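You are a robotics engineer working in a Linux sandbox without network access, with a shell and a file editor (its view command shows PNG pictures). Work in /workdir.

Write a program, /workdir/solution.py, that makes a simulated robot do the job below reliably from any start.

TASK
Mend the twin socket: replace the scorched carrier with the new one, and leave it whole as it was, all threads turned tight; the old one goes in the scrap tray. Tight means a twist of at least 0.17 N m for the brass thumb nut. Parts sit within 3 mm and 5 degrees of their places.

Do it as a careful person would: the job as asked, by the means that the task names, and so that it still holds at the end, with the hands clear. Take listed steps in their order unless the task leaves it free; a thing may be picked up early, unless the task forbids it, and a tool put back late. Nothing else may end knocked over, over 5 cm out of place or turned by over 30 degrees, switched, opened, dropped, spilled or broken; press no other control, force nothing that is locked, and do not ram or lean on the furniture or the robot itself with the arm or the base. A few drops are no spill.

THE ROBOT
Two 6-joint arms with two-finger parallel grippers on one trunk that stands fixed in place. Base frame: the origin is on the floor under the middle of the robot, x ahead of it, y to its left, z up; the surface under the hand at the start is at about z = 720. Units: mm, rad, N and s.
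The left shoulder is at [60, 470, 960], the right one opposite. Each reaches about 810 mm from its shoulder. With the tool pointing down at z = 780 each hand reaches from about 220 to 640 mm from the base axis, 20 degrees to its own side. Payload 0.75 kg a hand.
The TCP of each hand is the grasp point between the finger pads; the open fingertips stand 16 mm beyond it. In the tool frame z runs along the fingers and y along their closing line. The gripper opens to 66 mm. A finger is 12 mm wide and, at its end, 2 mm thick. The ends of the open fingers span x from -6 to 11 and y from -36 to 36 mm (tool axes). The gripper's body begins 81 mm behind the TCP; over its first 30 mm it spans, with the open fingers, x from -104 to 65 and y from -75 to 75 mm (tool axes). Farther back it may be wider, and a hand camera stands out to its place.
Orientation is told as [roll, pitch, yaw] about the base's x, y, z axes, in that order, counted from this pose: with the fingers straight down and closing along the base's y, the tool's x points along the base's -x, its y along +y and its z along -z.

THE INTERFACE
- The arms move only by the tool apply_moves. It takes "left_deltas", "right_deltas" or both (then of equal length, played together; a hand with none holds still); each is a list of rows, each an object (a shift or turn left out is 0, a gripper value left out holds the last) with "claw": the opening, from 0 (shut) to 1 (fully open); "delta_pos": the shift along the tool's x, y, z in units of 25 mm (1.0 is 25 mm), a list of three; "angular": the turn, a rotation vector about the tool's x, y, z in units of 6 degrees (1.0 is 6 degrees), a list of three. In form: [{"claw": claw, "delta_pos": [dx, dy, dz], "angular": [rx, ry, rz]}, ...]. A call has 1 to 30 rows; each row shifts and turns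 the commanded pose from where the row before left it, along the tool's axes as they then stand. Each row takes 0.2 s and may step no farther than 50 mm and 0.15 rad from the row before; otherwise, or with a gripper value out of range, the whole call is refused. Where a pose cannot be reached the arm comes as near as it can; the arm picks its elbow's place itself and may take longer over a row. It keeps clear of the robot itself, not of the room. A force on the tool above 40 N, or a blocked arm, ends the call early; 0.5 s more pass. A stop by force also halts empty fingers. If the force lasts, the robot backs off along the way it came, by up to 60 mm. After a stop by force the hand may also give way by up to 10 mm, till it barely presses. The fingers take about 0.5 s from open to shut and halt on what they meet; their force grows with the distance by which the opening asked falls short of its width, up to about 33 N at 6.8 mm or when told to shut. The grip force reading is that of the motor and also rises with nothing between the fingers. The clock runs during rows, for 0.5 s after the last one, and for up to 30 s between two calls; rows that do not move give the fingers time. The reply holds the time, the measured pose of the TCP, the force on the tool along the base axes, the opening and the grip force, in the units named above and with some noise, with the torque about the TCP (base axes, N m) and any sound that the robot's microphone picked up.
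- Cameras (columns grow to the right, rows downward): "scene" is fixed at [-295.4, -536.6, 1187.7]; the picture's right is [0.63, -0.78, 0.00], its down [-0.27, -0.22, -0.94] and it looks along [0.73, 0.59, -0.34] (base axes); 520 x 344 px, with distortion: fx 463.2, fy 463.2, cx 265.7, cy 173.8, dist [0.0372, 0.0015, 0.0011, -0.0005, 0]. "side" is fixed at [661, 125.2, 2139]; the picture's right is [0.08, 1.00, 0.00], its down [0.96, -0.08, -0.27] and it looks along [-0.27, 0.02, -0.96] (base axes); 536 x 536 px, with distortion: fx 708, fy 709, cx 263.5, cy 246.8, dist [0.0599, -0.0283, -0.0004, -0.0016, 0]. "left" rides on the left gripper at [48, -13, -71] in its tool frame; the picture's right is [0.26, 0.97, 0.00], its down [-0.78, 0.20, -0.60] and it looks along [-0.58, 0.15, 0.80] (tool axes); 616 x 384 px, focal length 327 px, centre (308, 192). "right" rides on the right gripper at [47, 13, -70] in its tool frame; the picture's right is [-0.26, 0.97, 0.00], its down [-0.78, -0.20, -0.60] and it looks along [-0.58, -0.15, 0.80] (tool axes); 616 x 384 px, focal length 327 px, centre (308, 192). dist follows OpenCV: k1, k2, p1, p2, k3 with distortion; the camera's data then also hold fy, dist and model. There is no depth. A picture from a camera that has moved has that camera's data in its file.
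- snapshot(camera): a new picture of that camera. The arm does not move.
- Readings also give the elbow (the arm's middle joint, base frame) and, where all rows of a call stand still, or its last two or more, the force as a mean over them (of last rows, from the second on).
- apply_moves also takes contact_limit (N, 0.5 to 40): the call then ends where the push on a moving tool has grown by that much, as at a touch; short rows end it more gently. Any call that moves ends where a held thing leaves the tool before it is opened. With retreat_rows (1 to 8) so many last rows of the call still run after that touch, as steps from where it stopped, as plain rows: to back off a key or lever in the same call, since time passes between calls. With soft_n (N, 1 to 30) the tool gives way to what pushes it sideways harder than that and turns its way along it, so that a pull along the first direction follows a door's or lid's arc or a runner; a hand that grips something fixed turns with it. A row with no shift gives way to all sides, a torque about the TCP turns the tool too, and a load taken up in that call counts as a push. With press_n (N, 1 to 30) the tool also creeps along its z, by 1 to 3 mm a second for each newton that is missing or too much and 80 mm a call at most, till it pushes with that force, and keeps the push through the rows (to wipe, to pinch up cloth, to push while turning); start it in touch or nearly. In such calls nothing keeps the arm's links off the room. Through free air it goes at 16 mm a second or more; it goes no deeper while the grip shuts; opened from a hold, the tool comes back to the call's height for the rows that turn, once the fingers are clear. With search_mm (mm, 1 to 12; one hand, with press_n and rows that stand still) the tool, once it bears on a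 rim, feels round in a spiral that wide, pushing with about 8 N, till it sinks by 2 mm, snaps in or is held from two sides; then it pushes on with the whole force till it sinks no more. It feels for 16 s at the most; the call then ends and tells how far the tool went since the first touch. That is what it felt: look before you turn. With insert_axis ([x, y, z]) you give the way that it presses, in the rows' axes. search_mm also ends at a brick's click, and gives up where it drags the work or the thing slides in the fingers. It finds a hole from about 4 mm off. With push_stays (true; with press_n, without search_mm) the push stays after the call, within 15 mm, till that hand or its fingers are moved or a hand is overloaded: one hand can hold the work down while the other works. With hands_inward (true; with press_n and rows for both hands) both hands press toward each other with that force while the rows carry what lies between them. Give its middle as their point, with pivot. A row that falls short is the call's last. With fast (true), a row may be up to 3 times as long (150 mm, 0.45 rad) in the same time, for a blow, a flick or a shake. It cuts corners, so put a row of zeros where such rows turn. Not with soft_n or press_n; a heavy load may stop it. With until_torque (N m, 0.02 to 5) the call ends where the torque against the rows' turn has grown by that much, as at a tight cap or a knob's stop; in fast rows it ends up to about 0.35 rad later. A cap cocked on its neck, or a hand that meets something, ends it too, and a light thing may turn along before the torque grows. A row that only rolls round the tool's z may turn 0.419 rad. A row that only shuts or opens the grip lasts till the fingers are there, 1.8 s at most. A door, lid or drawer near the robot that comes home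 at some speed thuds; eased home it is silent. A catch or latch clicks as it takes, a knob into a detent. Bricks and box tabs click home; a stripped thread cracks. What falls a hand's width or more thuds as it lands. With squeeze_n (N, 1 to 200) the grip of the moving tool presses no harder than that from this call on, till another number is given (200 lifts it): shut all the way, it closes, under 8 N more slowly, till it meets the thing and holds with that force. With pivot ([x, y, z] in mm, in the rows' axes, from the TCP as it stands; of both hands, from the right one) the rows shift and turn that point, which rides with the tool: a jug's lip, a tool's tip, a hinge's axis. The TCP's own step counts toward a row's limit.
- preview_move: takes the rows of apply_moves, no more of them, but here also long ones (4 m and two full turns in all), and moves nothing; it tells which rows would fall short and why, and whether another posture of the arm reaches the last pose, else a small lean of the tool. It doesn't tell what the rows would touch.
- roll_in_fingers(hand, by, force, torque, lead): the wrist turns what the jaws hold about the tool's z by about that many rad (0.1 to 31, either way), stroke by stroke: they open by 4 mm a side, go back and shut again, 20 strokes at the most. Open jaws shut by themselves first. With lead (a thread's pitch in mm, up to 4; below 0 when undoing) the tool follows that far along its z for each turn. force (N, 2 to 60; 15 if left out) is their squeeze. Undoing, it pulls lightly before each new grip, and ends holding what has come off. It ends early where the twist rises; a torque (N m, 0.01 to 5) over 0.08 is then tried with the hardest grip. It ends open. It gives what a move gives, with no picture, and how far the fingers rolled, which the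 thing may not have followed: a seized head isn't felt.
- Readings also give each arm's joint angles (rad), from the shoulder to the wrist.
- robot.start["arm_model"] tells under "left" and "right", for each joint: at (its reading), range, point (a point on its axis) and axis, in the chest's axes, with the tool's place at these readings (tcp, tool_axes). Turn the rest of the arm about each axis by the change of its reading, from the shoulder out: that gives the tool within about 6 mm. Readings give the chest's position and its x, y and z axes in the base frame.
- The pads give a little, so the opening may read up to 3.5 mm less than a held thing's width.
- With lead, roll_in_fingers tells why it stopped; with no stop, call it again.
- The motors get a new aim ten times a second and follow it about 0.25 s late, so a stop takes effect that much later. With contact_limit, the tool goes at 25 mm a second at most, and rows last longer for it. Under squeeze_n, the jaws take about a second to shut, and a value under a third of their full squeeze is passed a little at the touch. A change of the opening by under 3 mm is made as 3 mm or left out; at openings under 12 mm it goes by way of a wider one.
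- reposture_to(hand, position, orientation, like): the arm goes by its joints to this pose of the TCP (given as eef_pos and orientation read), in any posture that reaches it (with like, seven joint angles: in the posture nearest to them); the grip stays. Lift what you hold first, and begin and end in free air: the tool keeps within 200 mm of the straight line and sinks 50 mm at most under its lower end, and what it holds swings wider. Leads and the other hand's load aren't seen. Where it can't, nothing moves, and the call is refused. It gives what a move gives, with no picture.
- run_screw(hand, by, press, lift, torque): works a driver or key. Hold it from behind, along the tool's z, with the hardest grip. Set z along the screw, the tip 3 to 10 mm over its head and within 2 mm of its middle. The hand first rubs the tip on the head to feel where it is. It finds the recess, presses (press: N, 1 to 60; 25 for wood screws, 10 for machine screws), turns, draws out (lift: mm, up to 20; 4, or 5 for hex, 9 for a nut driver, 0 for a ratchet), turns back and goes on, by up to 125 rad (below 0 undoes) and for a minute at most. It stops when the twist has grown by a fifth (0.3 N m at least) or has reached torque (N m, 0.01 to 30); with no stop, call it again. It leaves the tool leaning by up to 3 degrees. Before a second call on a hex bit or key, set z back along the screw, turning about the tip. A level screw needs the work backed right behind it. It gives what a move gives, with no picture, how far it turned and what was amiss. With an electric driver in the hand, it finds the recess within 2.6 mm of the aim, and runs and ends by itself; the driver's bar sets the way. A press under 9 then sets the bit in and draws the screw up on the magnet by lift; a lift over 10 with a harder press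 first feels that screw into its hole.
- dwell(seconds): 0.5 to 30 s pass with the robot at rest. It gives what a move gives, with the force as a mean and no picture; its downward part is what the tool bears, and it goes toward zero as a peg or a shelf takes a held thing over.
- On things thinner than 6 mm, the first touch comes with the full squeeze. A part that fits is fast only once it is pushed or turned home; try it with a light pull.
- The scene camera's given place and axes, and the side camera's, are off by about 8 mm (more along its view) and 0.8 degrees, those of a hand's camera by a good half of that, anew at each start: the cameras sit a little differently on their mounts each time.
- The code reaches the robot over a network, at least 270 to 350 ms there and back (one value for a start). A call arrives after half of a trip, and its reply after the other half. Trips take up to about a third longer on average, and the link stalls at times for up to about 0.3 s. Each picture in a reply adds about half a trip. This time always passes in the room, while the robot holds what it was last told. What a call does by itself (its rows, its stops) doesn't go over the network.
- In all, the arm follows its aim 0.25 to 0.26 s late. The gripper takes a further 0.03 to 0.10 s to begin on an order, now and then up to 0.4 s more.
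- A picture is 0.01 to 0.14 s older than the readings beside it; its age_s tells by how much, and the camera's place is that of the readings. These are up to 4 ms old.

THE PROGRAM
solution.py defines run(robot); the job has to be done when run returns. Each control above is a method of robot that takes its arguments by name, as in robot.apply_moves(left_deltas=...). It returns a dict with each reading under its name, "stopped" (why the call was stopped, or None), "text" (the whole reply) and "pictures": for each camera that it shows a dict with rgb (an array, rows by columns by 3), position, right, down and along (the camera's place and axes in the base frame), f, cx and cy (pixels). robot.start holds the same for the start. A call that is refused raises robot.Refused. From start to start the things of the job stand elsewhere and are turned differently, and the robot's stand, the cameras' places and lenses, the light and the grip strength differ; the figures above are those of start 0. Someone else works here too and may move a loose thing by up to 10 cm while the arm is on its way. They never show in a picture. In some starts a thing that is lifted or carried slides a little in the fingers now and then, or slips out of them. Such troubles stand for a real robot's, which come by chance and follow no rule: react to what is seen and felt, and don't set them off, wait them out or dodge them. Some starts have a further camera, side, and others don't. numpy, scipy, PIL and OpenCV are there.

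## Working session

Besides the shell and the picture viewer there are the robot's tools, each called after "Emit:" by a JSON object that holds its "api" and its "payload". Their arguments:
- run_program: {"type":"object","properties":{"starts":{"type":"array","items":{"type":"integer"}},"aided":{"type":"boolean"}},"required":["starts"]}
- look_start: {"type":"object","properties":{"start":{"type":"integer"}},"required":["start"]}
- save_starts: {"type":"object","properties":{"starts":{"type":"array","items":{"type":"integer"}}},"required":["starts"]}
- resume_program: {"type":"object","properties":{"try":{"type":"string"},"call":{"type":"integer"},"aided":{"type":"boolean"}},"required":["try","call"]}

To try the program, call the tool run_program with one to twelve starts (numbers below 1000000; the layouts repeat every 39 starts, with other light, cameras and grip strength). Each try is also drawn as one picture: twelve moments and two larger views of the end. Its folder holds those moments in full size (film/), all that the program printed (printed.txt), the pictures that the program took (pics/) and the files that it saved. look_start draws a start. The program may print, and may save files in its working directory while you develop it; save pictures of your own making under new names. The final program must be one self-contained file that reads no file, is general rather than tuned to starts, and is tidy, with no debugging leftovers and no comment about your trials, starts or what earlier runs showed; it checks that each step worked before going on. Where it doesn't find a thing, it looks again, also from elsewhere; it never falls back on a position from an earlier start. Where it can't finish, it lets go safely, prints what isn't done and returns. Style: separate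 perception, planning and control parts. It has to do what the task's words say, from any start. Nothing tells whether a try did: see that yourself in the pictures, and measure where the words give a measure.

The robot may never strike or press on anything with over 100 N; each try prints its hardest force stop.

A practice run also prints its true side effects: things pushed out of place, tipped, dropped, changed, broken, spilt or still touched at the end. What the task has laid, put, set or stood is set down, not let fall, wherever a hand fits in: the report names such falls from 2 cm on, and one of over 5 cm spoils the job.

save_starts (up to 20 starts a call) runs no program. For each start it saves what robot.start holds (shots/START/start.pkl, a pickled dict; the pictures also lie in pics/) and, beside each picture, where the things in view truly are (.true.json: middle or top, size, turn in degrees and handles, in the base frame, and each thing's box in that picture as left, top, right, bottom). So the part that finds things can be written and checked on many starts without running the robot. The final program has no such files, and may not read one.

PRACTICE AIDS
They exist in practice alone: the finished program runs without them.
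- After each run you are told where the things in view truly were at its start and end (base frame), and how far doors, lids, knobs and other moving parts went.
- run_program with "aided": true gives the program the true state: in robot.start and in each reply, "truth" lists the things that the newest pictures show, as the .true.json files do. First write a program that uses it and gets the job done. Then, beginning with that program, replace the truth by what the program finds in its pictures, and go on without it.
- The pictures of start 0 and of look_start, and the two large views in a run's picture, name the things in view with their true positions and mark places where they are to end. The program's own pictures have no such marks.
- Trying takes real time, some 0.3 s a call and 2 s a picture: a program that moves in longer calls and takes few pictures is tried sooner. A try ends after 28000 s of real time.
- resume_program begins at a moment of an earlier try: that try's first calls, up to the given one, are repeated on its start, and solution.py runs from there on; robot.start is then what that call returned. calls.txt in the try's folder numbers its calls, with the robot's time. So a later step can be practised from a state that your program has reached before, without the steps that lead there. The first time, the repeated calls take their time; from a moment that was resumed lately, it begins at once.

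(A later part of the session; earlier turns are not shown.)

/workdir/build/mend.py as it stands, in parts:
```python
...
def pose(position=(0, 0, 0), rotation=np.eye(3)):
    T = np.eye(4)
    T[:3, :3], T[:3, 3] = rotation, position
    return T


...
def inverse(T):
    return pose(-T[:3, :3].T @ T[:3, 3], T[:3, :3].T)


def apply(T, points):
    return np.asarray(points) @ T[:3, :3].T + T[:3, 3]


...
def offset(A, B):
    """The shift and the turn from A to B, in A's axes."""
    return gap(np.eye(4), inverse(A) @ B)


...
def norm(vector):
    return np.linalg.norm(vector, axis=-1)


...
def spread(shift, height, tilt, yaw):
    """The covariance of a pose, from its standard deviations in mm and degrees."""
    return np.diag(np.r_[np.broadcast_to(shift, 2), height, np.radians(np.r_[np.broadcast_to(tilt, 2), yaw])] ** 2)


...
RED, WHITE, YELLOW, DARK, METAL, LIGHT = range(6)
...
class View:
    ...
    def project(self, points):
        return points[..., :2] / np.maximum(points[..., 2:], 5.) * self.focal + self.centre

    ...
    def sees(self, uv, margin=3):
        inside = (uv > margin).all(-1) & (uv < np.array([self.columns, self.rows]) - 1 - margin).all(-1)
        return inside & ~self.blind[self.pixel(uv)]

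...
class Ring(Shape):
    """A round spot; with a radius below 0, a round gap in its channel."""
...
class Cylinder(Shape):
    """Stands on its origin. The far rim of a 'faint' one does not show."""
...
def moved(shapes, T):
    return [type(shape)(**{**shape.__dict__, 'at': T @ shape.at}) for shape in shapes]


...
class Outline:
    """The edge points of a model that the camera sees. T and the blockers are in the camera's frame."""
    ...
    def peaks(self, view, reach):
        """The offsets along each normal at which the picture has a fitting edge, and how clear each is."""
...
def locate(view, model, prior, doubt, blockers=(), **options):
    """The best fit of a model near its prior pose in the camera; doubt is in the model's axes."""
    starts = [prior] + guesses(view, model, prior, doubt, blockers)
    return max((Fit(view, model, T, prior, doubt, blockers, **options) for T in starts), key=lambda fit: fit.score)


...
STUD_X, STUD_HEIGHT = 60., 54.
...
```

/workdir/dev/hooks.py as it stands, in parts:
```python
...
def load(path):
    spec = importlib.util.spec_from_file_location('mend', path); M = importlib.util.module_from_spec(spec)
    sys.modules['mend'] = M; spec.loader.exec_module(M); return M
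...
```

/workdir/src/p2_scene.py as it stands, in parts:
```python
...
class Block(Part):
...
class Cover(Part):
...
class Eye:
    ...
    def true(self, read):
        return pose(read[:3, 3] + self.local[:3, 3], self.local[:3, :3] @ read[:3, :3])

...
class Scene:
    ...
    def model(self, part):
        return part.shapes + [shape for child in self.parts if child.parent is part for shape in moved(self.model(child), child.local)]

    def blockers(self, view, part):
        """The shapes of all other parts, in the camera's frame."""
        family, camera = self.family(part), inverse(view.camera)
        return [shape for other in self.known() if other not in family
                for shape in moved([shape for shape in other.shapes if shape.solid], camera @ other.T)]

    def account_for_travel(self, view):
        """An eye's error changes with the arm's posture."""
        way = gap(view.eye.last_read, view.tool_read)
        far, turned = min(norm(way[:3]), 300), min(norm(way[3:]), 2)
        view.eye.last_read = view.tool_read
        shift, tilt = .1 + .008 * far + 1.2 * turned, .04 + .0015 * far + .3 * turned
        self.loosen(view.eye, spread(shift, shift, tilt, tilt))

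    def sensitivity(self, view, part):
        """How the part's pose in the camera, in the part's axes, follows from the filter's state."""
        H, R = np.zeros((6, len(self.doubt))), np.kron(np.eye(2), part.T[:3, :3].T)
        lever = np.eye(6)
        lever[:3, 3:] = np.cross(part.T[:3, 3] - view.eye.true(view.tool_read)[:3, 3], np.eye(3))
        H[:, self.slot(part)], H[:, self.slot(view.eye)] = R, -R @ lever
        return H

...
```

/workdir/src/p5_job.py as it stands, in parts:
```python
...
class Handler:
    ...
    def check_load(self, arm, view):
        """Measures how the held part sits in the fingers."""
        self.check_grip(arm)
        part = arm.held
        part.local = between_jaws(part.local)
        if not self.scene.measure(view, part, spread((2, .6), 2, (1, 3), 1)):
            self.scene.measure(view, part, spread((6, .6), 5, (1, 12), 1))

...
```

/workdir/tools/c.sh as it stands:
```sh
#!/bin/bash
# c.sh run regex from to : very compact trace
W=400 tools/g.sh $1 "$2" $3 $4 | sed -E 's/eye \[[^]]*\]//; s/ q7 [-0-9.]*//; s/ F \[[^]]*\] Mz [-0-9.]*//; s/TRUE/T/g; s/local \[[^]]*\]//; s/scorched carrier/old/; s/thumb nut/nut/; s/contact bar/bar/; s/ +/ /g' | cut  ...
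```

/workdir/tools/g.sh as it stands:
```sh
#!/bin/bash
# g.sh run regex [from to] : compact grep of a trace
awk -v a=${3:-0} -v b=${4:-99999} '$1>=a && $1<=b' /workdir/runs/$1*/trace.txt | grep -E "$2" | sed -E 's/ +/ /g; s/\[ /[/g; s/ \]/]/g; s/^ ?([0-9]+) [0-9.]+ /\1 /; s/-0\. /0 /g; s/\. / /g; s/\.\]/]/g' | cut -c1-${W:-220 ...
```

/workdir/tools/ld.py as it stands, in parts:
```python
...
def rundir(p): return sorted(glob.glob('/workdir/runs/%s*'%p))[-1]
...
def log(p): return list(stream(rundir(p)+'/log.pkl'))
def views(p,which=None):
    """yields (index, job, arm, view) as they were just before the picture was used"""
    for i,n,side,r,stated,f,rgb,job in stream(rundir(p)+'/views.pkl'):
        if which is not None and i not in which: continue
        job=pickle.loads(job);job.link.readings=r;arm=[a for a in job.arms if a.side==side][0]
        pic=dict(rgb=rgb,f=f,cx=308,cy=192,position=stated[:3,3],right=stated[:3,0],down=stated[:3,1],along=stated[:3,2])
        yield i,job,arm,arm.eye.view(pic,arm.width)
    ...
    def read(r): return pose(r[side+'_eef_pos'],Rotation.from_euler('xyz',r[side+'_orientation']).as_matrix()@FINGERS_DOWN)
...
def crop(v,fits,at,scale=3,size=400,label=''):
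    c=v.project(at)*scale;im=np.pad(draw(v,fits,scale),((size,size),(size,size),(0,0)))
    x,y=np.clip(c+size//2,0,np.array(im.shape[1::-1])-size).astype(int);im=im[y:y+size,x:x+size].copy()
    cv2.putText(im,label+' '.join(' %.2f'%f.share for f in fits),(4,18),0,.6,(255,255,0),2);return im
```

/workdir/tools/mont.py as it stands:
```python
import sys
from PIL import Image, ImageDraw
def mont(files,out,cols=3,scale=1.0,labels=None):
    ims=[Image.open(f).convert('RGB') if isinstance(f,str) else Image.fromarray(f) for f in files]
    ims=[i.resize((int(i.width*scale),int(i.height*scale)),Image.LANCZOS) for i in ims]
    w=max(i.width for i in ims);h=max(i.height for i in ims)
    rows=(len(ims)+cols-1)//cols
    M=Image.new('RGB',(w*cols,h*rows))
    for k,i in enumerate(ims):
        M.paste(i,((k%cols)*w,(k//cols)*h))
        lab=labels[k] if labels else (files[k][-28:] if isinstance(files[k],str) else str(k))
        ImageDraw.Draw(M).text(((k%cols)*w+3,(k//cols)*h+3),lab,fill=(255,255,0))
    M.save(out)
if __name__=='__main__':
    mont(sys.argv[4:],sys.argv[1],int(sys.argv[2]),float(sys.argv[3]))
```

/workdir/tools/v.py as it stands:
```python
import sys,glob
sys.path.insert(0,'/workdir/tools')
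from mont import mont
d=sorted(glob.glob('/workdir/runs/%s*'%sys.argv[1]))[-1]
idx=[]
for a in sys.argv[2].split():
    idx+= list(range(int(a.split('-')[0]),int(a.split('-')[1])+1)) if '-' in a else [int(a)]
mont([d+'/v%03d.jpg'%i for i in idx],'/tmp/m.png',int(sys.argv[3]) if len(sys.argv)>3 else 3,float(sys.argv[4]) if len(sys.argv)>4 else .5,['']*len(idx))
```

View /tmp/m.png

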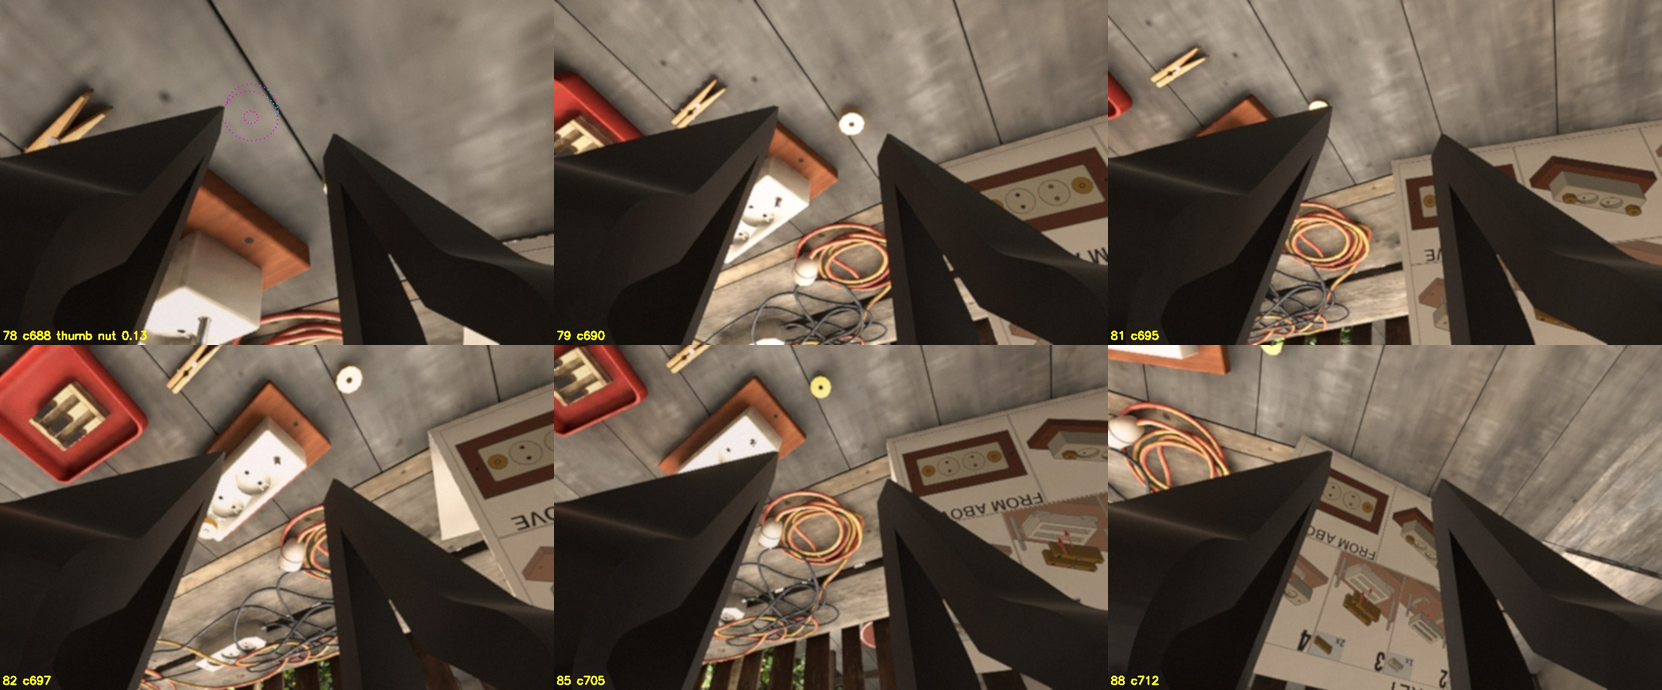

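```bash
cd /workdir && cat > /tmp/q.py <<'E'
import json,glob
seen={}
for f in sorted(glob.glob('shots/*/pics/*.true.json')):
    s=f.split('/')[1]
    d=json.load(open(f));d=d['things'] if isinstance(d,dict) and 'things' in d else d
    for t in d:
        if isinstance(t,dict): seen.setdefault(t['name'],{})[s]=t
print({k:len(v) for k,v in seen.items()})
for k,v in seen.items():
    if 'leaf' in k or 'card' in k:
        for s,t in list(v.items())[:3]: print(s,{a:b for a,b in t.items() if a!='box'})
E
python3 /tmp/q.py; W=150 tools/c.sh 040_start182 "search|identify|attitudes|TROUBLE|STEP|STOP| look |track |plan |stand_up|>park" 505 760 | cut -c1-135 | head -90
```

```text
{'socket block': 39, 'new carrier': 39, 'socket cover': 39, 'contact bar': 22, 'brass thumb nut': 39, 'scrap tray': 39, 'clothes peg': 39, 'spares board': 39, 'cream plug of the power strip': 31, 'leaflet': 27, 'tool drawer': 17, 'tape drawer': 19, 'white power strip': 2, 'grey and orange lead of the power strip': 2}
0 {'name': 'leaflet', 'centre': [633.0, 353.0, 853.0], 'size': [420.0, 193.0, 265.0], 'yaw': -96.0, 'tilt': 0, 'foot_top_z': [720.0, 985.0]}
1 {'name': 'leaflet', 'centre': [634.0, 464.0, 853.0], 'size': [420.0, 193.0, 265.0], 'yaw': -92.0, 'tilt': 0, 'foot_top_z': [720.0, 985.0]}
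10 {'name': 'leaflet', 'centre': [640.0, 490.0, 853.0], 'size': [420.0, 193.0, 265.0], 'yaw': -90.0, 'tilt': 0, 'foot_top_z': [720.0, 985.0]}
507 look 72 l at [272.2 187.4 816.7] w 66.0
507 track socket ok 0.90/149 d [0.3 0.8 0 0 0 0.1] T [277, 185, 757] y-82 t0 err [-6.2 5.1 0.1] 0.4
507 === STEP 11 call 507 real 1046 cpu 43
507 >stand_up nut
507 plan grasp (0.08,left,[0 0 21]) lean 0
507 plan grasp (0.07,left,[0 0 21]) lean 0
512 look 73 l at [385.7 69.5 783.6] w 36.0
512 track nut ok 0.85/74 d [-0.2 0.7 0 0 0 -0] T [387, 66, 726] y82 t0 err [-2.5 5.5 0] -19.1
515 look 74 l at [385.6 72.1 754.5] w 36.0
515 track nut ok 0.85/73 d [0 0 0 0 0 0] T [387, 66, 726] y82 t0 err [-2.5 5.6 0] -19.1
523 look 75 l at [384.9 71.2 753.5] w 22.3
524 STOP stopped in row 7 (left hand): the held thing left the tool; the commanded pose is now the measured one
525 !!! TROUBLE stopped in row 7 (left hand): the held thing left the tool; the commanded pose is now the measured one
529 look 76 l at [356.6 107.4 930.8] w 65.8
529 search nut FAIL d [0 0 0 0 0 0] T [365, -8, 726] y93 t0 err [20.1 80.4 0] -30.2
531 look 77 l at [280.9 111.1 982] w 65.8
533 look 78 l at [380.2 183.6 978.5] w 65.8
536 look 79 l at [357.7 68.2 978.1] w 65.8
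536 search nut FAIL d [0 0 0 0 0 0] T [365, -8, 726] y93 t0 err [20.1 80.4 0] -30.2
538 look 80 l at [237.6 238.3 1050.2] w 65.8
541 look 81 l at [240.2 6.2 1049.4] w 65.8
543 look 82 l at [406.9 110.8 1047.3] w 65.8
543 search nut ok 0.79/99 d [95.2 -33.9 0.5 1.6 -4.2 -158.4] A2 T [465, 139, 726] y169 t180 err [-6.5 2.6 0.4] -84.6
546 look 83 l at [423.5 170.7 859.3] w 65.8
546 attitudes None:22,22,22,22 1:1,4,7,14 2:34,34,34,34
546 identify nut ok 0.80/99 d [-2.4 2.3 0 -3.7 -0.7 179.2] A2 T [465, 139, 726] y169 t180 err [-4 4.9 0.6] -85.5
546 !!! TROUBLE the nut has slipped out
546 >stand_up nut
546 plan grasp (32.68,left,[5 -5 16]) lean 40
546 >park nut [.] 40
546 plan grasp (30.00,left,[0 0 19.2]) lean 0
549 look 84 l at [459.6 142.9 784.2] w 37.6
549 track nut FAIL 0.06/96 d [0 0 0 0 0 0] A2 T [407, 92, 726] y173 t180 err [54 51.9 0.6] -89.5
551 look 85 l at [427.6 171.8 929.7] w 37.6
551 search nut ok 0.42/92 d [-54.3 52.6 1.2 -0.7 7.5 -24.1] A2 T [407, 92, 726] y173 t180 err [-4.3 4.6 0] 65.8
554 look 86 l at [373.9 128.8 860.4] w 37.6
554 attitudes None:23,23,23,23 1:5,7,2,8 2:36,35,34,36
554 identify nut ok 0.81/99 d [1.2 0.9 0.2 0.8 -7.2 -2.3] A2 T [407, 92, 726] y173 t180 err [-4.8 5.4 0.1] 64.3
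554 !!! TROUBLE the nut was not where it had been
554 >stand_up nut
554 plan grasp (31.53,left,[7.1 0 16]) lean 40
554 >park nut [.] 40
554 plan grasp (30.06,left,[0 0 19.2]) lean 0
558 look 87 l at [401.2 97.1 784.4] w 37.6
558 track nut ok 0.84/98 d [0.2 -0.1 -0.4 3.1 -0.2 -3.1] A2 T [407, 92, 726] y173 t180 err [-4.3 5.4 -0.3] 61.2
561 look 88 l at [403.1 97.6 754.3] w 37.6
561 track nut ok 0.85/97 d [0.6 0.1 -0.4 0.9 -0.2 4.4] A2 T [407, 92, 726] y173 t180 err [-3.9 5.9 -0.8] 65.6
573 look 89 l at [401.8 98.8 748.6] w 22.2
573 plan parking [276 -12 720] 
577 look 90 l at [274.9 -11 758.3] w 22.2
586 plan grasp (5.03,left,[7.1 0 16]) lean 40
591 look 91 l at [284.7 -14.3 781.9] w 38.2
591 track nut ok 0.76/89 d [0.4 -0.3 0 0 0 0] 
594 look 92 l at [284.7 -13.4 751.9] w 38.2
594 track nut ok 0.74/90 d [0 0 0 0 0.1 0] 
599 look 93 l at [284.7 -12.6 746.3] w 22.3
599 >park nut [.] 40
599 plan parking [420 108 720] 
604 look 94 l at [413.6 99.1 757.4] w 22.1
613 plan grasp (31.41,left,[7.1 0 22]) lean 40
618 look 95 l at [422.6 113.5 793.7] w 38.2
618 track nut ok 0.73/76 d [0.1 -1.8 0 0 0.1 0.9] A1 T [425, 97, 732] y146 t90 err [-4.1 11.4 0] 85.4
621 look 96 l at [425.3 113.5 764.4] w 38.2
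621 track nut ok 0.69/76 d [0 0.1 0 0 -0.1 -0] A1 T [425, 97, 732] y146 t90 err [-4.1 11.4 0] 73.9
631 look 97 l at [424 115 753.8] w 22.1
631 >park nut () 40
631 plan parking [336 516 720] 
637 look 98 l at [334.2 525.1 753.4] w 22.1
649 look 99 l at [332.7 551.9 785.5] w 38.2
649 attitudes None:30,30,30,30 1:0,0,12,0 2:10,11,10,11
649 identify nut ok 0.56/99 d [2.4 -0.2 0.1 2.7 0.2 3.9] T [342, 500, 726] y-60 t0 err [-5.6 14.4 0.1] -18.5
649 plan grasp (2.30,left,[0 0 21]) lean 0
649 plan grasp (2.29,left,[0 0 21]) lean 0
652 look 100 l at [336.8 513.8 783.4] w 35.0
652 track nut ok 0.77/73 d [3.6 -0.2 -1.7 1.1 -1.6 -28.4] T [342, 500, 726] y-60 t0 err [-5.1 11.1 -1.6] -46.9
652 !!! TROUBLE the nut has moved
652 >stand_up nut
652 plan grasp (2.84,left,[0 0 21]) lean 0
652 plan grasp (2.83,left,[0 0 21]) lean 0
655 look 101 l at [333.9 512 779.5] w 35.0
655 track nut ok 0.82/74 d [-0.2 -0.4 0.6 -0.1 0.4 6.9] T [342, 500, 726] y-60 t0 err [-5.4 11.3 -1.1] -39.9
658 look 102 l at [336.6 511.7 753.2] w 35.0
658 track nut ok 0.70/74 d [-0.3 -1.7 0 -2.3 0.4 -1.2] T [342, 500, 726] y-60 t0 err [-6.8 11.8 -1.2] -41.1
666 look 103 l at [336 511.5 752.9] w 23.8
670 look 104 l at [279.7 132.5 830.1] w 23.8
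670 track socket ok 0.78/62 d [-0.6 0.2 0 0 0 -0.1] T [277, 185, 757] y-82 t0 err [-5.6 4.3 0.1] 0.2
673 look 105 l at [280.3 129.2 818.2] w 23.8
673 track socket ok 0.85/39 d [0 0 0 0 0 0] T [277, 185, 757] y-82 t0 err [-5.6 4.3 0.1] 0.3
682 look 106 l at [277.6 131.4 827.4] w 35.8
682 track socket ok 0.68/123 d [2.7 0.1 0 0 0 -0.6] T [276, 186, 757] y-82 t0 err [-5.2 5.9 0.1] -0.4
```

```bash
cd /workdir && W=170 tools/c.sh 040_start182 "." 664 692 | cut -c1-165 | head -50; python3 tools/v.py 040_start182 "103 104 105 106 108 110" 3 .6
```

```text
664 grip 0 l at [334.8 511.7 740.1] w 23.8
665 rise 12 l at [336 511.5 752.9] w 23.8 T [343, 500, 739] y-60 t0 err [-6.6 11.6 -1.4] -40.8
666 look 103 l at [336 511.5 752.9] w 23.8
666 measure nut ok 0.56/52 d [-0.1 0 0.1 -0.1 -0.1 0] T [343, 500, 739] y-60 t0 err [-6.6 11.7 -1.3] -40.8
666 >insert left socket [.]
667 rise 77 l at [336.7 511.4 831.3] w 23.8 T [344, 501, 818] y-60 t1 err [-6.9 10.6 -1.9] -40.8
669 travel 3 h 830 left [0.3 -2 -0] posture [415.9 0.9 -0.4] l at [279.7 132.5 830.1] w 23.8
669 >aim left socket [-60 0 66]
670 look 104 l at [279.7 132.5 830.1] w 23.8
670 measure nut ok 0.83/52 d [0 -0.4 0.3 -0.1 0 -0] T [289, 125, 816] y139 t2 err [-8.9 7.5 -0.8] -40.7
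670 track socket ok 0.78/62 d [-0.6 0.2 0 0 0 -0.1] T [277, 185, 757] y-82 t0 err [-5.6 4.3 0.1] 0.2
670 >require_reach left [279.5 129.9 806.8]
673 look 105 l at [280.3 129.2 818.2] w 23.8
673 measure nut ok 0.76/52 d [0.2 -0.2 0 -0.1 -0.2 0] T [288, 109, 802] y139 t1 err [-7.5 20.2 1.3] -40.7
673 track socket ok 0.85/39 d [0 0 0 0 0 0] T [277, 185, 757] y-82 t0 err [-5.6 4.3 0.1] 0.3
673 >require_reach left [279.7 129.8 806.8]
673 >pass_rim left [279.7 129.8 814.8]
674 settle 1 left [0.4 0.1 -0.1 0.6 1.5 0.9]
675 dip [1.8 1.2 4.8 0.1 -0.4 -0.1] Fz 5 T [286, 111, 796] y139 t1 e
675 >sink_home left [279.7 129.8 806.8]
678 lower 3 left [-0.3 0 -3.5 0.3 -2 -0] l at [278 131.2 803.3] w 23.8 T [286, 111, 788] y139 t1 err [-7.8 20.4 0.4] -40.8
678 >let_go left
680 grip 36.0 l at [277.9 131.2 803.4] w 35.8
681 rise 23 l at [277.6 131.4 827.4] w 35.8 
682 look 106 l at [277.6 131.4 827.4] w 35.8
682 track socket ok 0.68/123 d [2.7 0.1 0 0 0 -0.6] T [276, 186, 757] y-82 t0 err [-5.2 5.9 0.1] -0.4
682 measure nut ok 0.82/73 d [-0.9 0.1 -2.6 0.4 0.3 0] T [286, 111, 786] y139 t0 err [-7.2 20.5 3.3] -41.4
682 !!! TROUBLE the nut is not right in its seat
682 >recover
682 >screw_on nut
682 >nut_arm nut
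682 >straddle left nut 2.36
682 >reach_for left nut [0 0 20.8]
683 rise 9 l at [278.5 130.5 837] w 35.8 
684 travel 2 h 837 left [0.9 -1.7 -1] posture [429.1 1 2.4] l at [278 133.2 848.4] w 35.8
685 grip 36.0 l at [277.9 133.3 848.5] w 35.8
686 look 107 l at [277.9 133.3 848.5] w 35.8
686 track socket ok 0.64/236 d [0 0.1 0 0 0 0.1] T [276, 186, 757] y-82 t0 err [-5.3 5.9 0.1] -0.2
689 settle 2 left [0.1 -0.4 -0.1 -1.8 -1.4 1.4]
690 look 108 l at [278.8 131.9 817.5] w 35.8
690 track socket ok 0.58/222 d [0 0 0 0 0 0] T [276, 186, 757] y-82 t0 err [-5.3 5.9 0.1] -0.2
691 settle 1 left [-0.2 0 -0.7 -1 -0.4 1.6]
```

View /tmp/m.png

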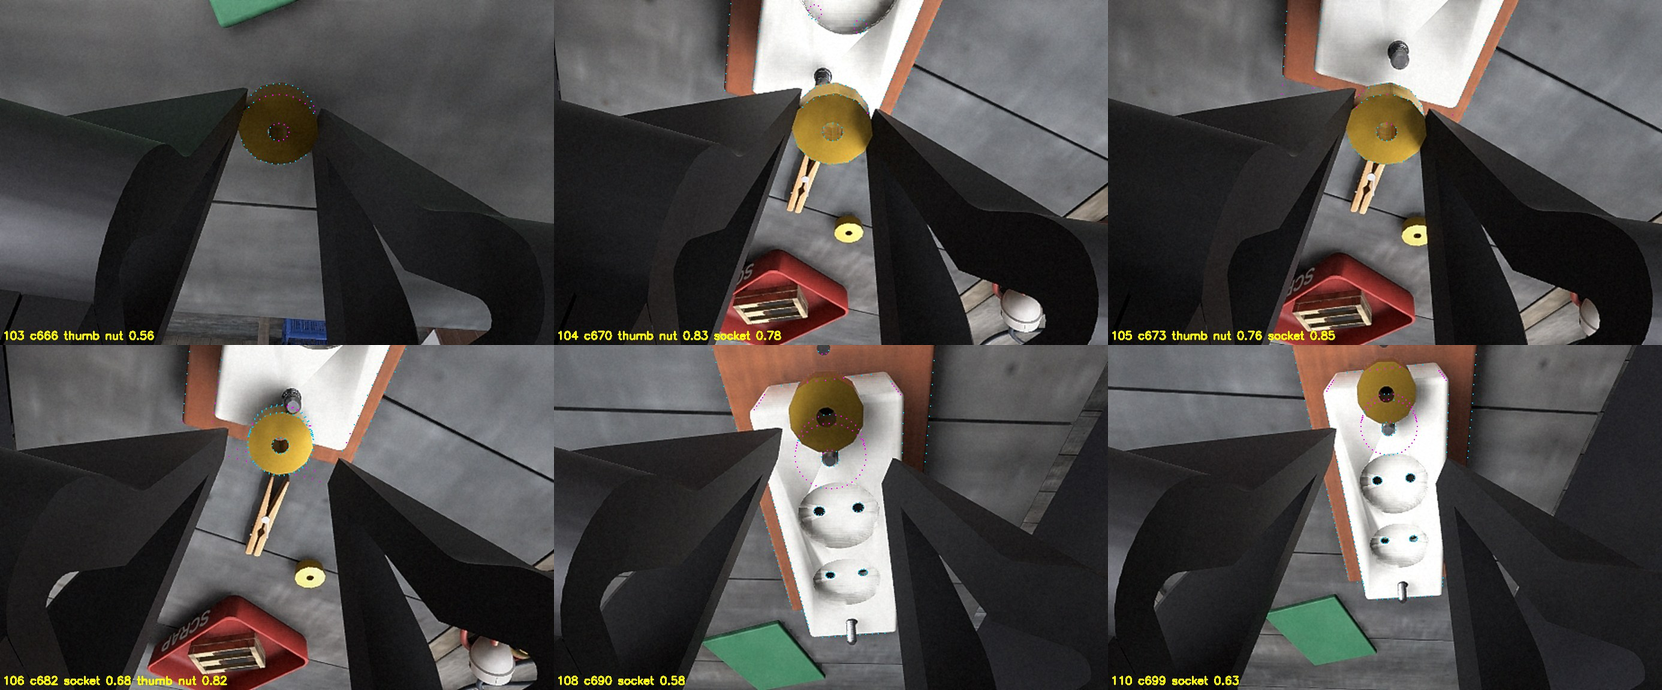

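```bash
cd /workdir && cat tools/jump.py; cat > /tmp/q.py <<'E'
exec(open('tools/ld.py').read())
np.set_printoptions(precision=3)
for n,c,k,r in log('040_start182'):
    if 664<=n<=682 and 'truth' in r:
        p=np.array(r['left_eef_pos']);t=[t for t in r['truth'] if t['name']=='brass thumb nut']
        t=min(t,key=lambda t:norm(p-t['centre'])) if t else None
        print(n,c[:8],len(k.get('left_deltas',[])),p.round(1),t and (np.array(t['centre'])-p).round(1),np.array(r['left_joint angles']),r['left_ft_force'])
E
python3 /tmp/q.py
```

```text
"""jump.py run... : things that jumped while no hand held them"""
import sys, glob, pickle, numpy as np
for d in sorted(g for r in sys.argv[1:] for g in glob.glob('/workdir/runs/%s*/log.pkl' % r)):
    last = {}
    with open(d, 'rb') as f:
        while True:
            try: n, c, k, r = pickle.load(f)
            except EOFError: break
            for t in r.get('truth', []):
                if t['name'] in ('socket block', 'scrap tray', 'socket cover', 'new carrier', 'scorched carrier') and 'centre' in t:
                    p = np.r_[t['centre'], t['yaw']]; q = last.get(t['name']); last[t['name']] = p
                    if q is not None and np.linalg.norm((p - q)[:2]) > 30 and abs(p[2] - q[2]) < 7 and p[2] < 758:
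                        near = min(np.linalg.norm(np.array(r[s + '_eef_pos']) - p[:3]) for s in ('left', 'right'))
                        if near > 50: print(d.split('/')[-2], n, t['name'], q.astype(int), p.astype(int))
664 apply_mo 1 [341.8 502.1 742.7] [  0.2  -2.1 -15.7] [-0.131  0.365  0.     2.382  0.072  0.367  1.237] [-0.9, 0.0, -0.3]
665 apply_mo 7 [343.  501.9 755.5] [  0.   -1.9 -16.5] [-0.131  0.318  0.     2.382  0.068  0.408  1.243] [7.3, 0.6, -11.3]Traceback (most recent call last):
  File "/tmp/q.py", line 5, in <module>
    p=np.array(r['left_eef_pos']);t=[t for t in r['truth'] if t['name']=='brass thumb nut']
               ~^^^^^^^^^^^^^^^^
KeyError: 'left_eef_pos'
```

```bash
cd /workdir && sed -i "s/and 'truth' in r:/and 'truth' in r and 'left_eef_pos' in r:/" /tmp/q.py; python3 /tmp/q.py
```

```text
664 apply_mo 1 [341.8 502.1 742.7] [  0.2  -2.1 -15.7] [-0.131  0.365  0.     2.382  0.072  0.367  1.237] [-0.9, 0.0, -0.3]
665 apply_mo 7 [343.  501.9 755.5] [  0.   -1.9 -16.5] [-0.131  0.318  0.     2.382  0.068  0.408  1.243] [7.3, 0.6, -11.3]
667 apply_mo 7 [343.7 501.8 833.9] [  0.3  -0.8 -15.9] [-0.131  0.059  0.     2.347  0.042  0.7    1.274] [0.3, 0.4, -10.1]
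668 apply_mo 30 [289.9 146.3 833.1] [  2.1   1.7 -16.1] [ 0.949  0.351  0.     1.899  0.007  0.869 -0.251] [-5.6, 8.1, 1.7]
669 apply_mo 3 [286.7 122.9 832.7] [  2.3   2.1 -16.7] [ 0.988  0.396  0.     1.824  0.012  0.897 -0.393] [-6.1, 10.6, 0.8]
671 repostur 0 [286.5 122.8 832.9] [  2.5   2.2 -15.9] [ 0.988  0.396  0.     1.822  0.012  0.899 -0.393] [3.2, -5.6, -0.7]
672 apply_mo 5 [285.8 107.2 818.7] [  2.2   1.8 -16.7] [ 1.004  0.459  0.     1.773  0.028  0.888 -0.398] [-7.0, 11.3, 3.3]
674 apply_mo 4 [286.  106.5 819. ] [  2.    1.5 -17. ] [ 1.004  0.459  0.     1.772  0.028  0.888 -0.398] [1.0, -0.7, -3.3]
675 apply_mo 5 [284.3 109.  812.2] [  1.7   2.  -16.2] [ 1.004  0.475  0.     1.773  0.028  0.888 -0.398] [-0.8, 0.7, 5.2]
676 apply_mo 5 [284.5 109.1 808.3] [  1.5   1.9 -16.3] [ 1.004  0.483  0.     1.775  0.028  0.88  -0.398] [-0.9, 0.2, 4.4]
677 apply_mo 5 [284.2 108.9 803.9] [  1.8   2.1 -15.9] [ 1.005  0.49   0.     1.78   0.028  0.864 -0.398] [-1.7, 3.0, 2.7]
678 apply_mo 2 [284.  109.  803.9] [  2.    2.  -15.9] [ 1.005  0.49   0.     1.778  0.028  0.867 -0.398] [-5.3, 9.2, 2.7]
679 repostur 0 [284.  109.  803.9] [  2.    2.  -15.9] [ 1.005  0.49   0.     1.778  0.028  0.869 -0.398] [1.3, -3.6, -2.2]
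680 apply_mo 1 [283.9 109.  804. ] [  2.1   2.  -18. ] [ 1.005  0.49   0.     1.778  0.028  0.869 -0.398] [1.7, -2.2, -1.7]
681 apply_mo 8 [283.6 109.2 828. ] [  2.4   1.8 -42. ] [ 1.005  0.443  0.     1.763  0.028  0.935 -0.398] [-0.5, -0.1, -9.0]
```

```bash
cd /workdir && cat > /tmp/q.py <<'E'
exec(open('tools/ld.py').read())
import copy
A=Block.shapes;B=A[:-2]+[Cylinder((side * STUD_X, 0, 20), radius=3., height=STUD_HEIGHT,channel=METAL,step=1.5) for side in (-1, 1)]
ims=[]
for run,idx in (('040_start182',[104,105,106,72]),('040_start189',None)):
  for i,j,a,v in views(run,idx):
    sc=j.scene
    if idx is None and not (isinstance(a.held,Nut) and sc.cover.parent is sc.block and norm(a.T[:2,3]-sc.block.T[:2,3])<75 and sc.new.parent is sc.block): continue
    if a.held: j.check_load(a,v)
    p=sc.block;sc.account_for_travel(v);H=sc.sensitivity(v,p);doubt=2*H@sc.doubt@H.T+spread(.5,.5,.25,.25)+p.blur
    T=inverse(v.camera)@p.T
    for shapes in (A,B):
        Block.shapes=shapes
        f=locate(v,sc.model(p),T,doubt,sc.blockers(v,p))
        print(run,i,'%.2f/%d score %.1f'%(f.share,f.count,f.score),offset(T,f.T)*[1,1,1,57,57,57],np.sqrt(np.diag(doubt))[:3],np.sqrt(np.diag(f.doubt))[:3])
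    stud=min([apply(f.T,[s*60,0,68]) for s in (-1,1)],key=norm)
    ims.append(crop(v,[f],stud,scale=3,size=400,label=str(i)))
ims=ims[:8];ims+=[ims[0]*0]*(-len(ims)%4)
cv2.imwrite('/tmp/m.png',np.vstack([np.hstack(ims[k:k+4]) for k in range(0,len(ims),4)])[...,::-1])
E
python3 /tmp/q.py
```

```text
040_start182 72 0.90/149 score 94.2 [ 1.2  0.5  3.4 -0.8 -0.5  0.2] [2.4 2.1 2. ] [0.3 0.2 0.3]
040_start182 72 0.84/183 score 105.3 [ 1.2  0.4  3.2 -0.9 -0.5  0.2] [2.4 2.1 2. ] [0.3 0.1 0.3]
040_start182 104 0.78/62 score 32.0 [-11.7   4.5  -1.5   0.9  -0.7  -0.7] [11.1 11.3  8.6] [1.3 0.5 1.2]
040_start182 104 0.89/57 score 36.3 [ 3.5  4.2 -1.4  0.8 -0.7 -0.9] [11.1 11.3  8.6] [1.9 0.6 1.6]
040_start182 105 0.85/39 score 23.0 [ 0.4 -0.3  0.6  0.1 -0.6  0. ] [1.4 0.9 1.7] [1.2 0.6 1.2]
040_start182 105 0.85/39 score 23.0 [ 0.4 -0.3  0.6  0.1 -0.6  0. ] [1.4 0.9 1.7] [1.2 0.6 1.2]
040_start182 106 0.68/124 score 48.9 [ 3.  -1.2 -1.1 -0.8  0.2 -1.3] [2.  1.7 1.4] [0.8 0.5 0.8]
040_start182 106 0.68/124 score 48.9 [ 3.  -1.2 -1.1 -0.8  0.2 -1.3] [2.  1.7 1.4] [0.8 0.5 0.8]
040_start189 75 0.93/120 score 80.7 [-0.9  0.4 -1.   0.8 -1.1  0.7] [6.  6.3 5.2] [0.3 0.2 0.5]
040_start189 75 0.88/138 score 86.1 [-1.   0.3 -0.9  0.3 -0.8  0.7] [6.  6.3 5.2] [0.2 0.2 0.5]
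040_start189 76 0.83/126 score 73.0 [ 0.2  0.2  0.5 -0.5 -0.3  0. ] [0.7 0.7 1. ] [0.2 0.1 0.4]
040_start189 76 0.83/126 score 73.0 [ 0.2  0.2  0.5 -0.5 -0.3  0. ] [0.7 0.7 1. ] [0.2 0.1 0.4]
040_start189 87 0.85/120 score 71.3 [-0.3  1.  -2.3  0.2  0.3 -0.7] [4.2 4.7 3. ] [0.2 0.2 0.5]
040_start189 87 0.82/131 score 73.8 [-0.3  0.9 -2.2  0.   0.2 -0.7] [4.2 4.7 3. ] [0.2 0.2 0.5]
040_start189 88 0.83/112 score 64.3 [-0.4 -0.2 -0.2  0.1  0.2 -0.1] [0.7 0.7 0.9] [0.2 0.2 0.4]
040_start189 88 0.83/112 score 64.3 [-0.4 -0.2 -0.2  0.1  0.2 -0.1] [0.7 0.7 0.9] [0.2 0.2 0.4]
```

View /tmp/m.png

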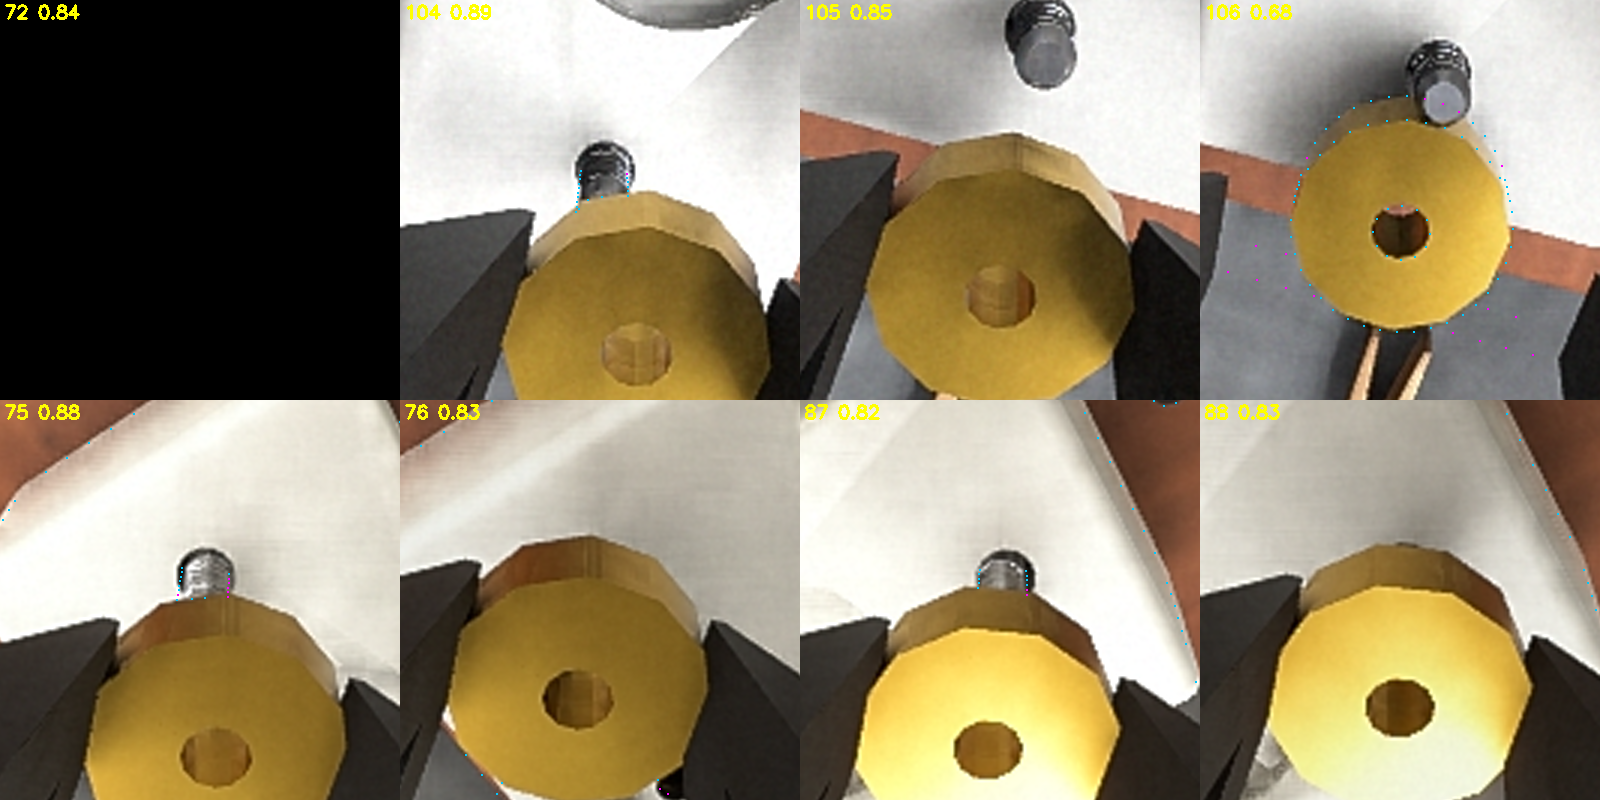

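```bash
cd /workdir && cat > /tmp/q.py <<'E'
exec(open('tools/ld.py').read())
A=Block.shapes;B=A[:-2]+[Cylinder((side * STUD_X, 0, 20), radius=3., height=STUD_HEIGHT,channel=METAL,step=2.,faint=True) for side in (-1, 1)]
CA=Cover.shapes;CB=CA+[Ring((side*STUD_X,0,40),radius=3.6,channel=DARK,sunk=True,step=1.2) for side in (-1,1)]
res={};ims={}
for run in ['040_start156','040_start162','040_start169','040_start182','040_start191']:
  L=open(rundir(run)+'/trace.txt').read().split('\n');idx={}
  for l in L:
    if l.split()[2:3]==['look']: last=int(l.split()[3])
    if ' track socket ok' in l: idx[last]='block'
    if ' track cover ok' in l: idx[last]='cover'
  for i,j,a,v in views(run,{k for k in idx if k>10}):
    sc=j.scene
    if a.held: j.check_load(a,v)
    p=getattr(sc,idx[i]);sc.account_for_travel(v);H=sc.sensitivity(v,p);doubt=2*H@sc.doubt@H.T+spread(.5,.5,.25,.25)+p.blur
    T=inverse(v.camera)@p.T;o=[]
    for Block.shapes,Cover.shapes in ((A,CA),(B,CB)):
        o.append(locate(v,sc.model(p),T,doubt,sc.blockers(v,p)))
    kind='%s cover:%d held:%s'%(idx[i],sc.cover.parent is sc.block,type(a.held).__name__)
    res.setdefault(kind,[]).append((o[0].share,o[1].share,o[0].count,o[1].count,*(offset(o[0].T,o[1].T)*[1,1,1,57,57,57])))
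    f=o[1];S=[s for s in (-1,1) if v.sees(v.project(apply(f.T,[s*60,0,60 if p is sc.block else 40])))]
    if S and kind not in ims: ims[kind]=crop(v,[f],min([apply(f.T,[s*60,0,60 if p is sc.block else 40]) for s in S],key=norm),scale=3,size=400,label=kind)
np.set_printoptions(precision=2)
for k,r in res.items():
    r=np.array(r);print(k,len(r),'min',r.min(0)[:2],'med',np.median(r,0)[:7],'maxabs',np.abs(r).max(0)[4:])
ims=list(ims.values())[:8];ims+=[ims[0]*0]*(-len(ims)%4)
cv2.imwrite('/tmp/m.png',np.vstack([np.hstack(ims[k:k+4]) for k in range(0,len(ims),4)])[...,::-1])
E
time python3 /tmp/q.py
```

```text
block cover:1 held:NoneType 127 min [0.56 0.55] med [  0.82   0.8  187.   200.     0.     0.     0.  ] maxabs [0.09 0.15 0.45 0.22 0.16 0.15]
cover cover:0 held:NoneType 15 min [0.96 0.86] med [  0.98   0.88 107.   125.     0.03   0.04  -0.45] maxabs [0.06 0.25 0.67 0.39 0.15 0.05]
block cover:0 held:NoneType 25 min [0.62 0.62] med [  0.75   0.73 344.   395.     0.     0.    -0.01] maxabs [0.08 0.12 0.11 0.33 0.12 0.25]
block cover:0 held:NewCarrier 15 min [0.78 0.57] med [  0.91   0.79  55.   112.    -0.     0.     0.01] maxabs [0.21 0.04 0.13 0.62 0.14 0.14]
block cover:0 held:Bar 21 min [0.68 0.68] med [  0.79   0.78 176.   178.     0.     0.     0.  ] maxabs [0.1  0.04 0.1  0.05 0.17 0.1 ]
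block cover:0 held:Cover 5 min [0.66 0.66] med [  0.74   0.74 271.   271.    -0.    -0.    -0.  ] maxabs [0.12 0.53 0.61 0.14 0.12 0.17]
block cover:1 held:Nut 18 min [0.77 0.75] med [  0.82   0.81 109.   122.     0.    -0.05   0.  ] maxabs [16.35  0.28  0.6   0.38  0.38  0.22]
real	2m44.275s
user	2m41.933s
sys	0m2.435s
```

View /tmp/m.png

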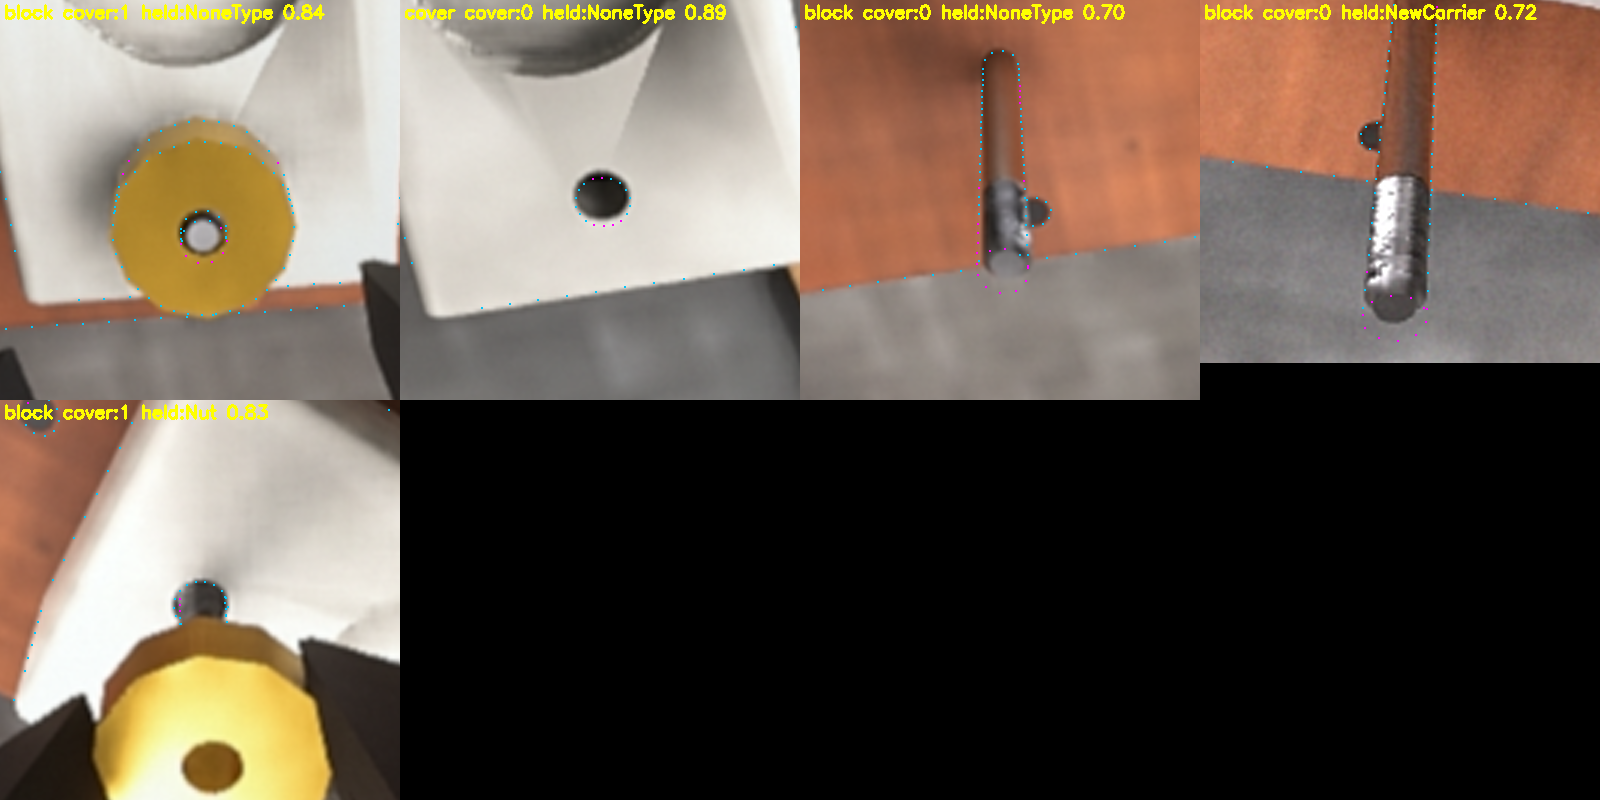

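```bash
cd /workdir && cat > /tmp/q.py <<'E'
exec(open('tools/ld.py').read())
A=Block.shapes;CA=Cover.shapes
res={}
for run in ['040_start156','040_start169','040_start191']:
  L=open(rundir(run)+'/trace.txt').read().split('\n');idx={}
  for l in L:
    if l.split()[2:3]==['look']: last=int(l.split()[3])
    if ' track socket ok' in l: idx[last]='block'
    if ' track cover ok' in l: idx[last]='cover'
  for i,j,a,v in views(run,{k for k in idx if k>10}):
    sc=j.scene
    if idx[i]=='block' and sc.cover.parent is sc.block and not isinstance(a.held,Nut): continue
    if a.held: j.check_load(a,v)
    Block.shapes,Cover.shapes=A,CA
    p=getattr(sc,idx[i]);sc.account_for_travel(v);H=sc.sensitivity(v,p);doubt=2*H@sc.doubt@H.T+spread(.5,.5,.25,.25)+p.blur
    T=locate(v,sc.model(p),inverse(v.camera)@p.T,doubt,sc.blockers(v,p)).T
    def hit(model,n):
        O=Outline(v,model,T,sc.blockers(v,p));k=O.shape>=len(model)-2
        if k.sum()<8: return None
        at,cl=O.peaks(v,4);return (cl*np.exp(-.5*(at/1.2)**2)).max(1)[k].mean()
    base=sc.model(p)
    if idx[i]=='block' and sc.cover.parent is not sc.block:
        base=[s for s in base if not(isinstance(s,Cylinder) and s.radius==3.)]
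        for h in (50,51,52,53):
          for r in (2.7,2.85,3.):
            x=hit(base+[Cylinder((s*60,0,20),radius=r,height=h,channel=METAL,step=2.) for s in (-1,1)],2)
            if x is not None: res.setdefault(('stud',h,r),[]).append(x)
    else:
        off=np.eye(4) if p is sc.cover else sc.cover.local
        for z in (38,38.5,39,39.5,40):
          for r in (3.4,3.6,3.8):
            x=hit([s for s in moved(Cover.shapes,off)]+[Ring(off@pose((s*60,0,z)),radius=r,channel=DARK,sunk=True,step=1.2) for s in (-1,1)],2) if p is sc.cover else None
            if x is not None: res.setdefault(('hole',z,r),[]).append(x)
print(' '.join('%s:%.2f'%(k,np.mean(r)) for k,r in res.items()))
E
time python3 /tmp/q.py
```

```text
('hole', 38, 3.4):0.92 ('hole', 38, 3.6):0.97 ('hole', 38, 3.8):0.91 ('hole', 38.5, 3.4):0.87 ('hole', 38.5, 3.6):0.90 ('hole', 38.5, 3.8):0.84 ('hole', 39, 3.4):0.69 ('hole', 39, 3.6):0.70 ('hole', 39, 3.8):0.66 ('hole', 39.5, 3.4):0.49 ('hole', 39.5, 3.6):0.48 ('hole', 39.5, 3.8):0.47 ('hole', 40, 3.4):0.33 ('hole', 40, 3.6):0.32 ('hole', 40, 3.8):0.32 ('stud', 50, 2.7):0.43 ('stud', 50, 2.85):0.47 ('stud', 50, 3.0):0.48 ('stud', 51, 2.7):0.44 ('stud', 51, 2.85):0.47 ('stud', 51, 3.0):0.48 ('stud', 52, 2.7):0.44 ('stud', 52, 2.85):0.47 ('stud', 52, 3.0):0.48 ('stud', 53, 2.7):0.44 ('stud', 53, 2.85):0.47 ('stud', 53, 3.0):0.48
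real	0m29.737s
user	0m29.125s
sys	0m0.748s
```

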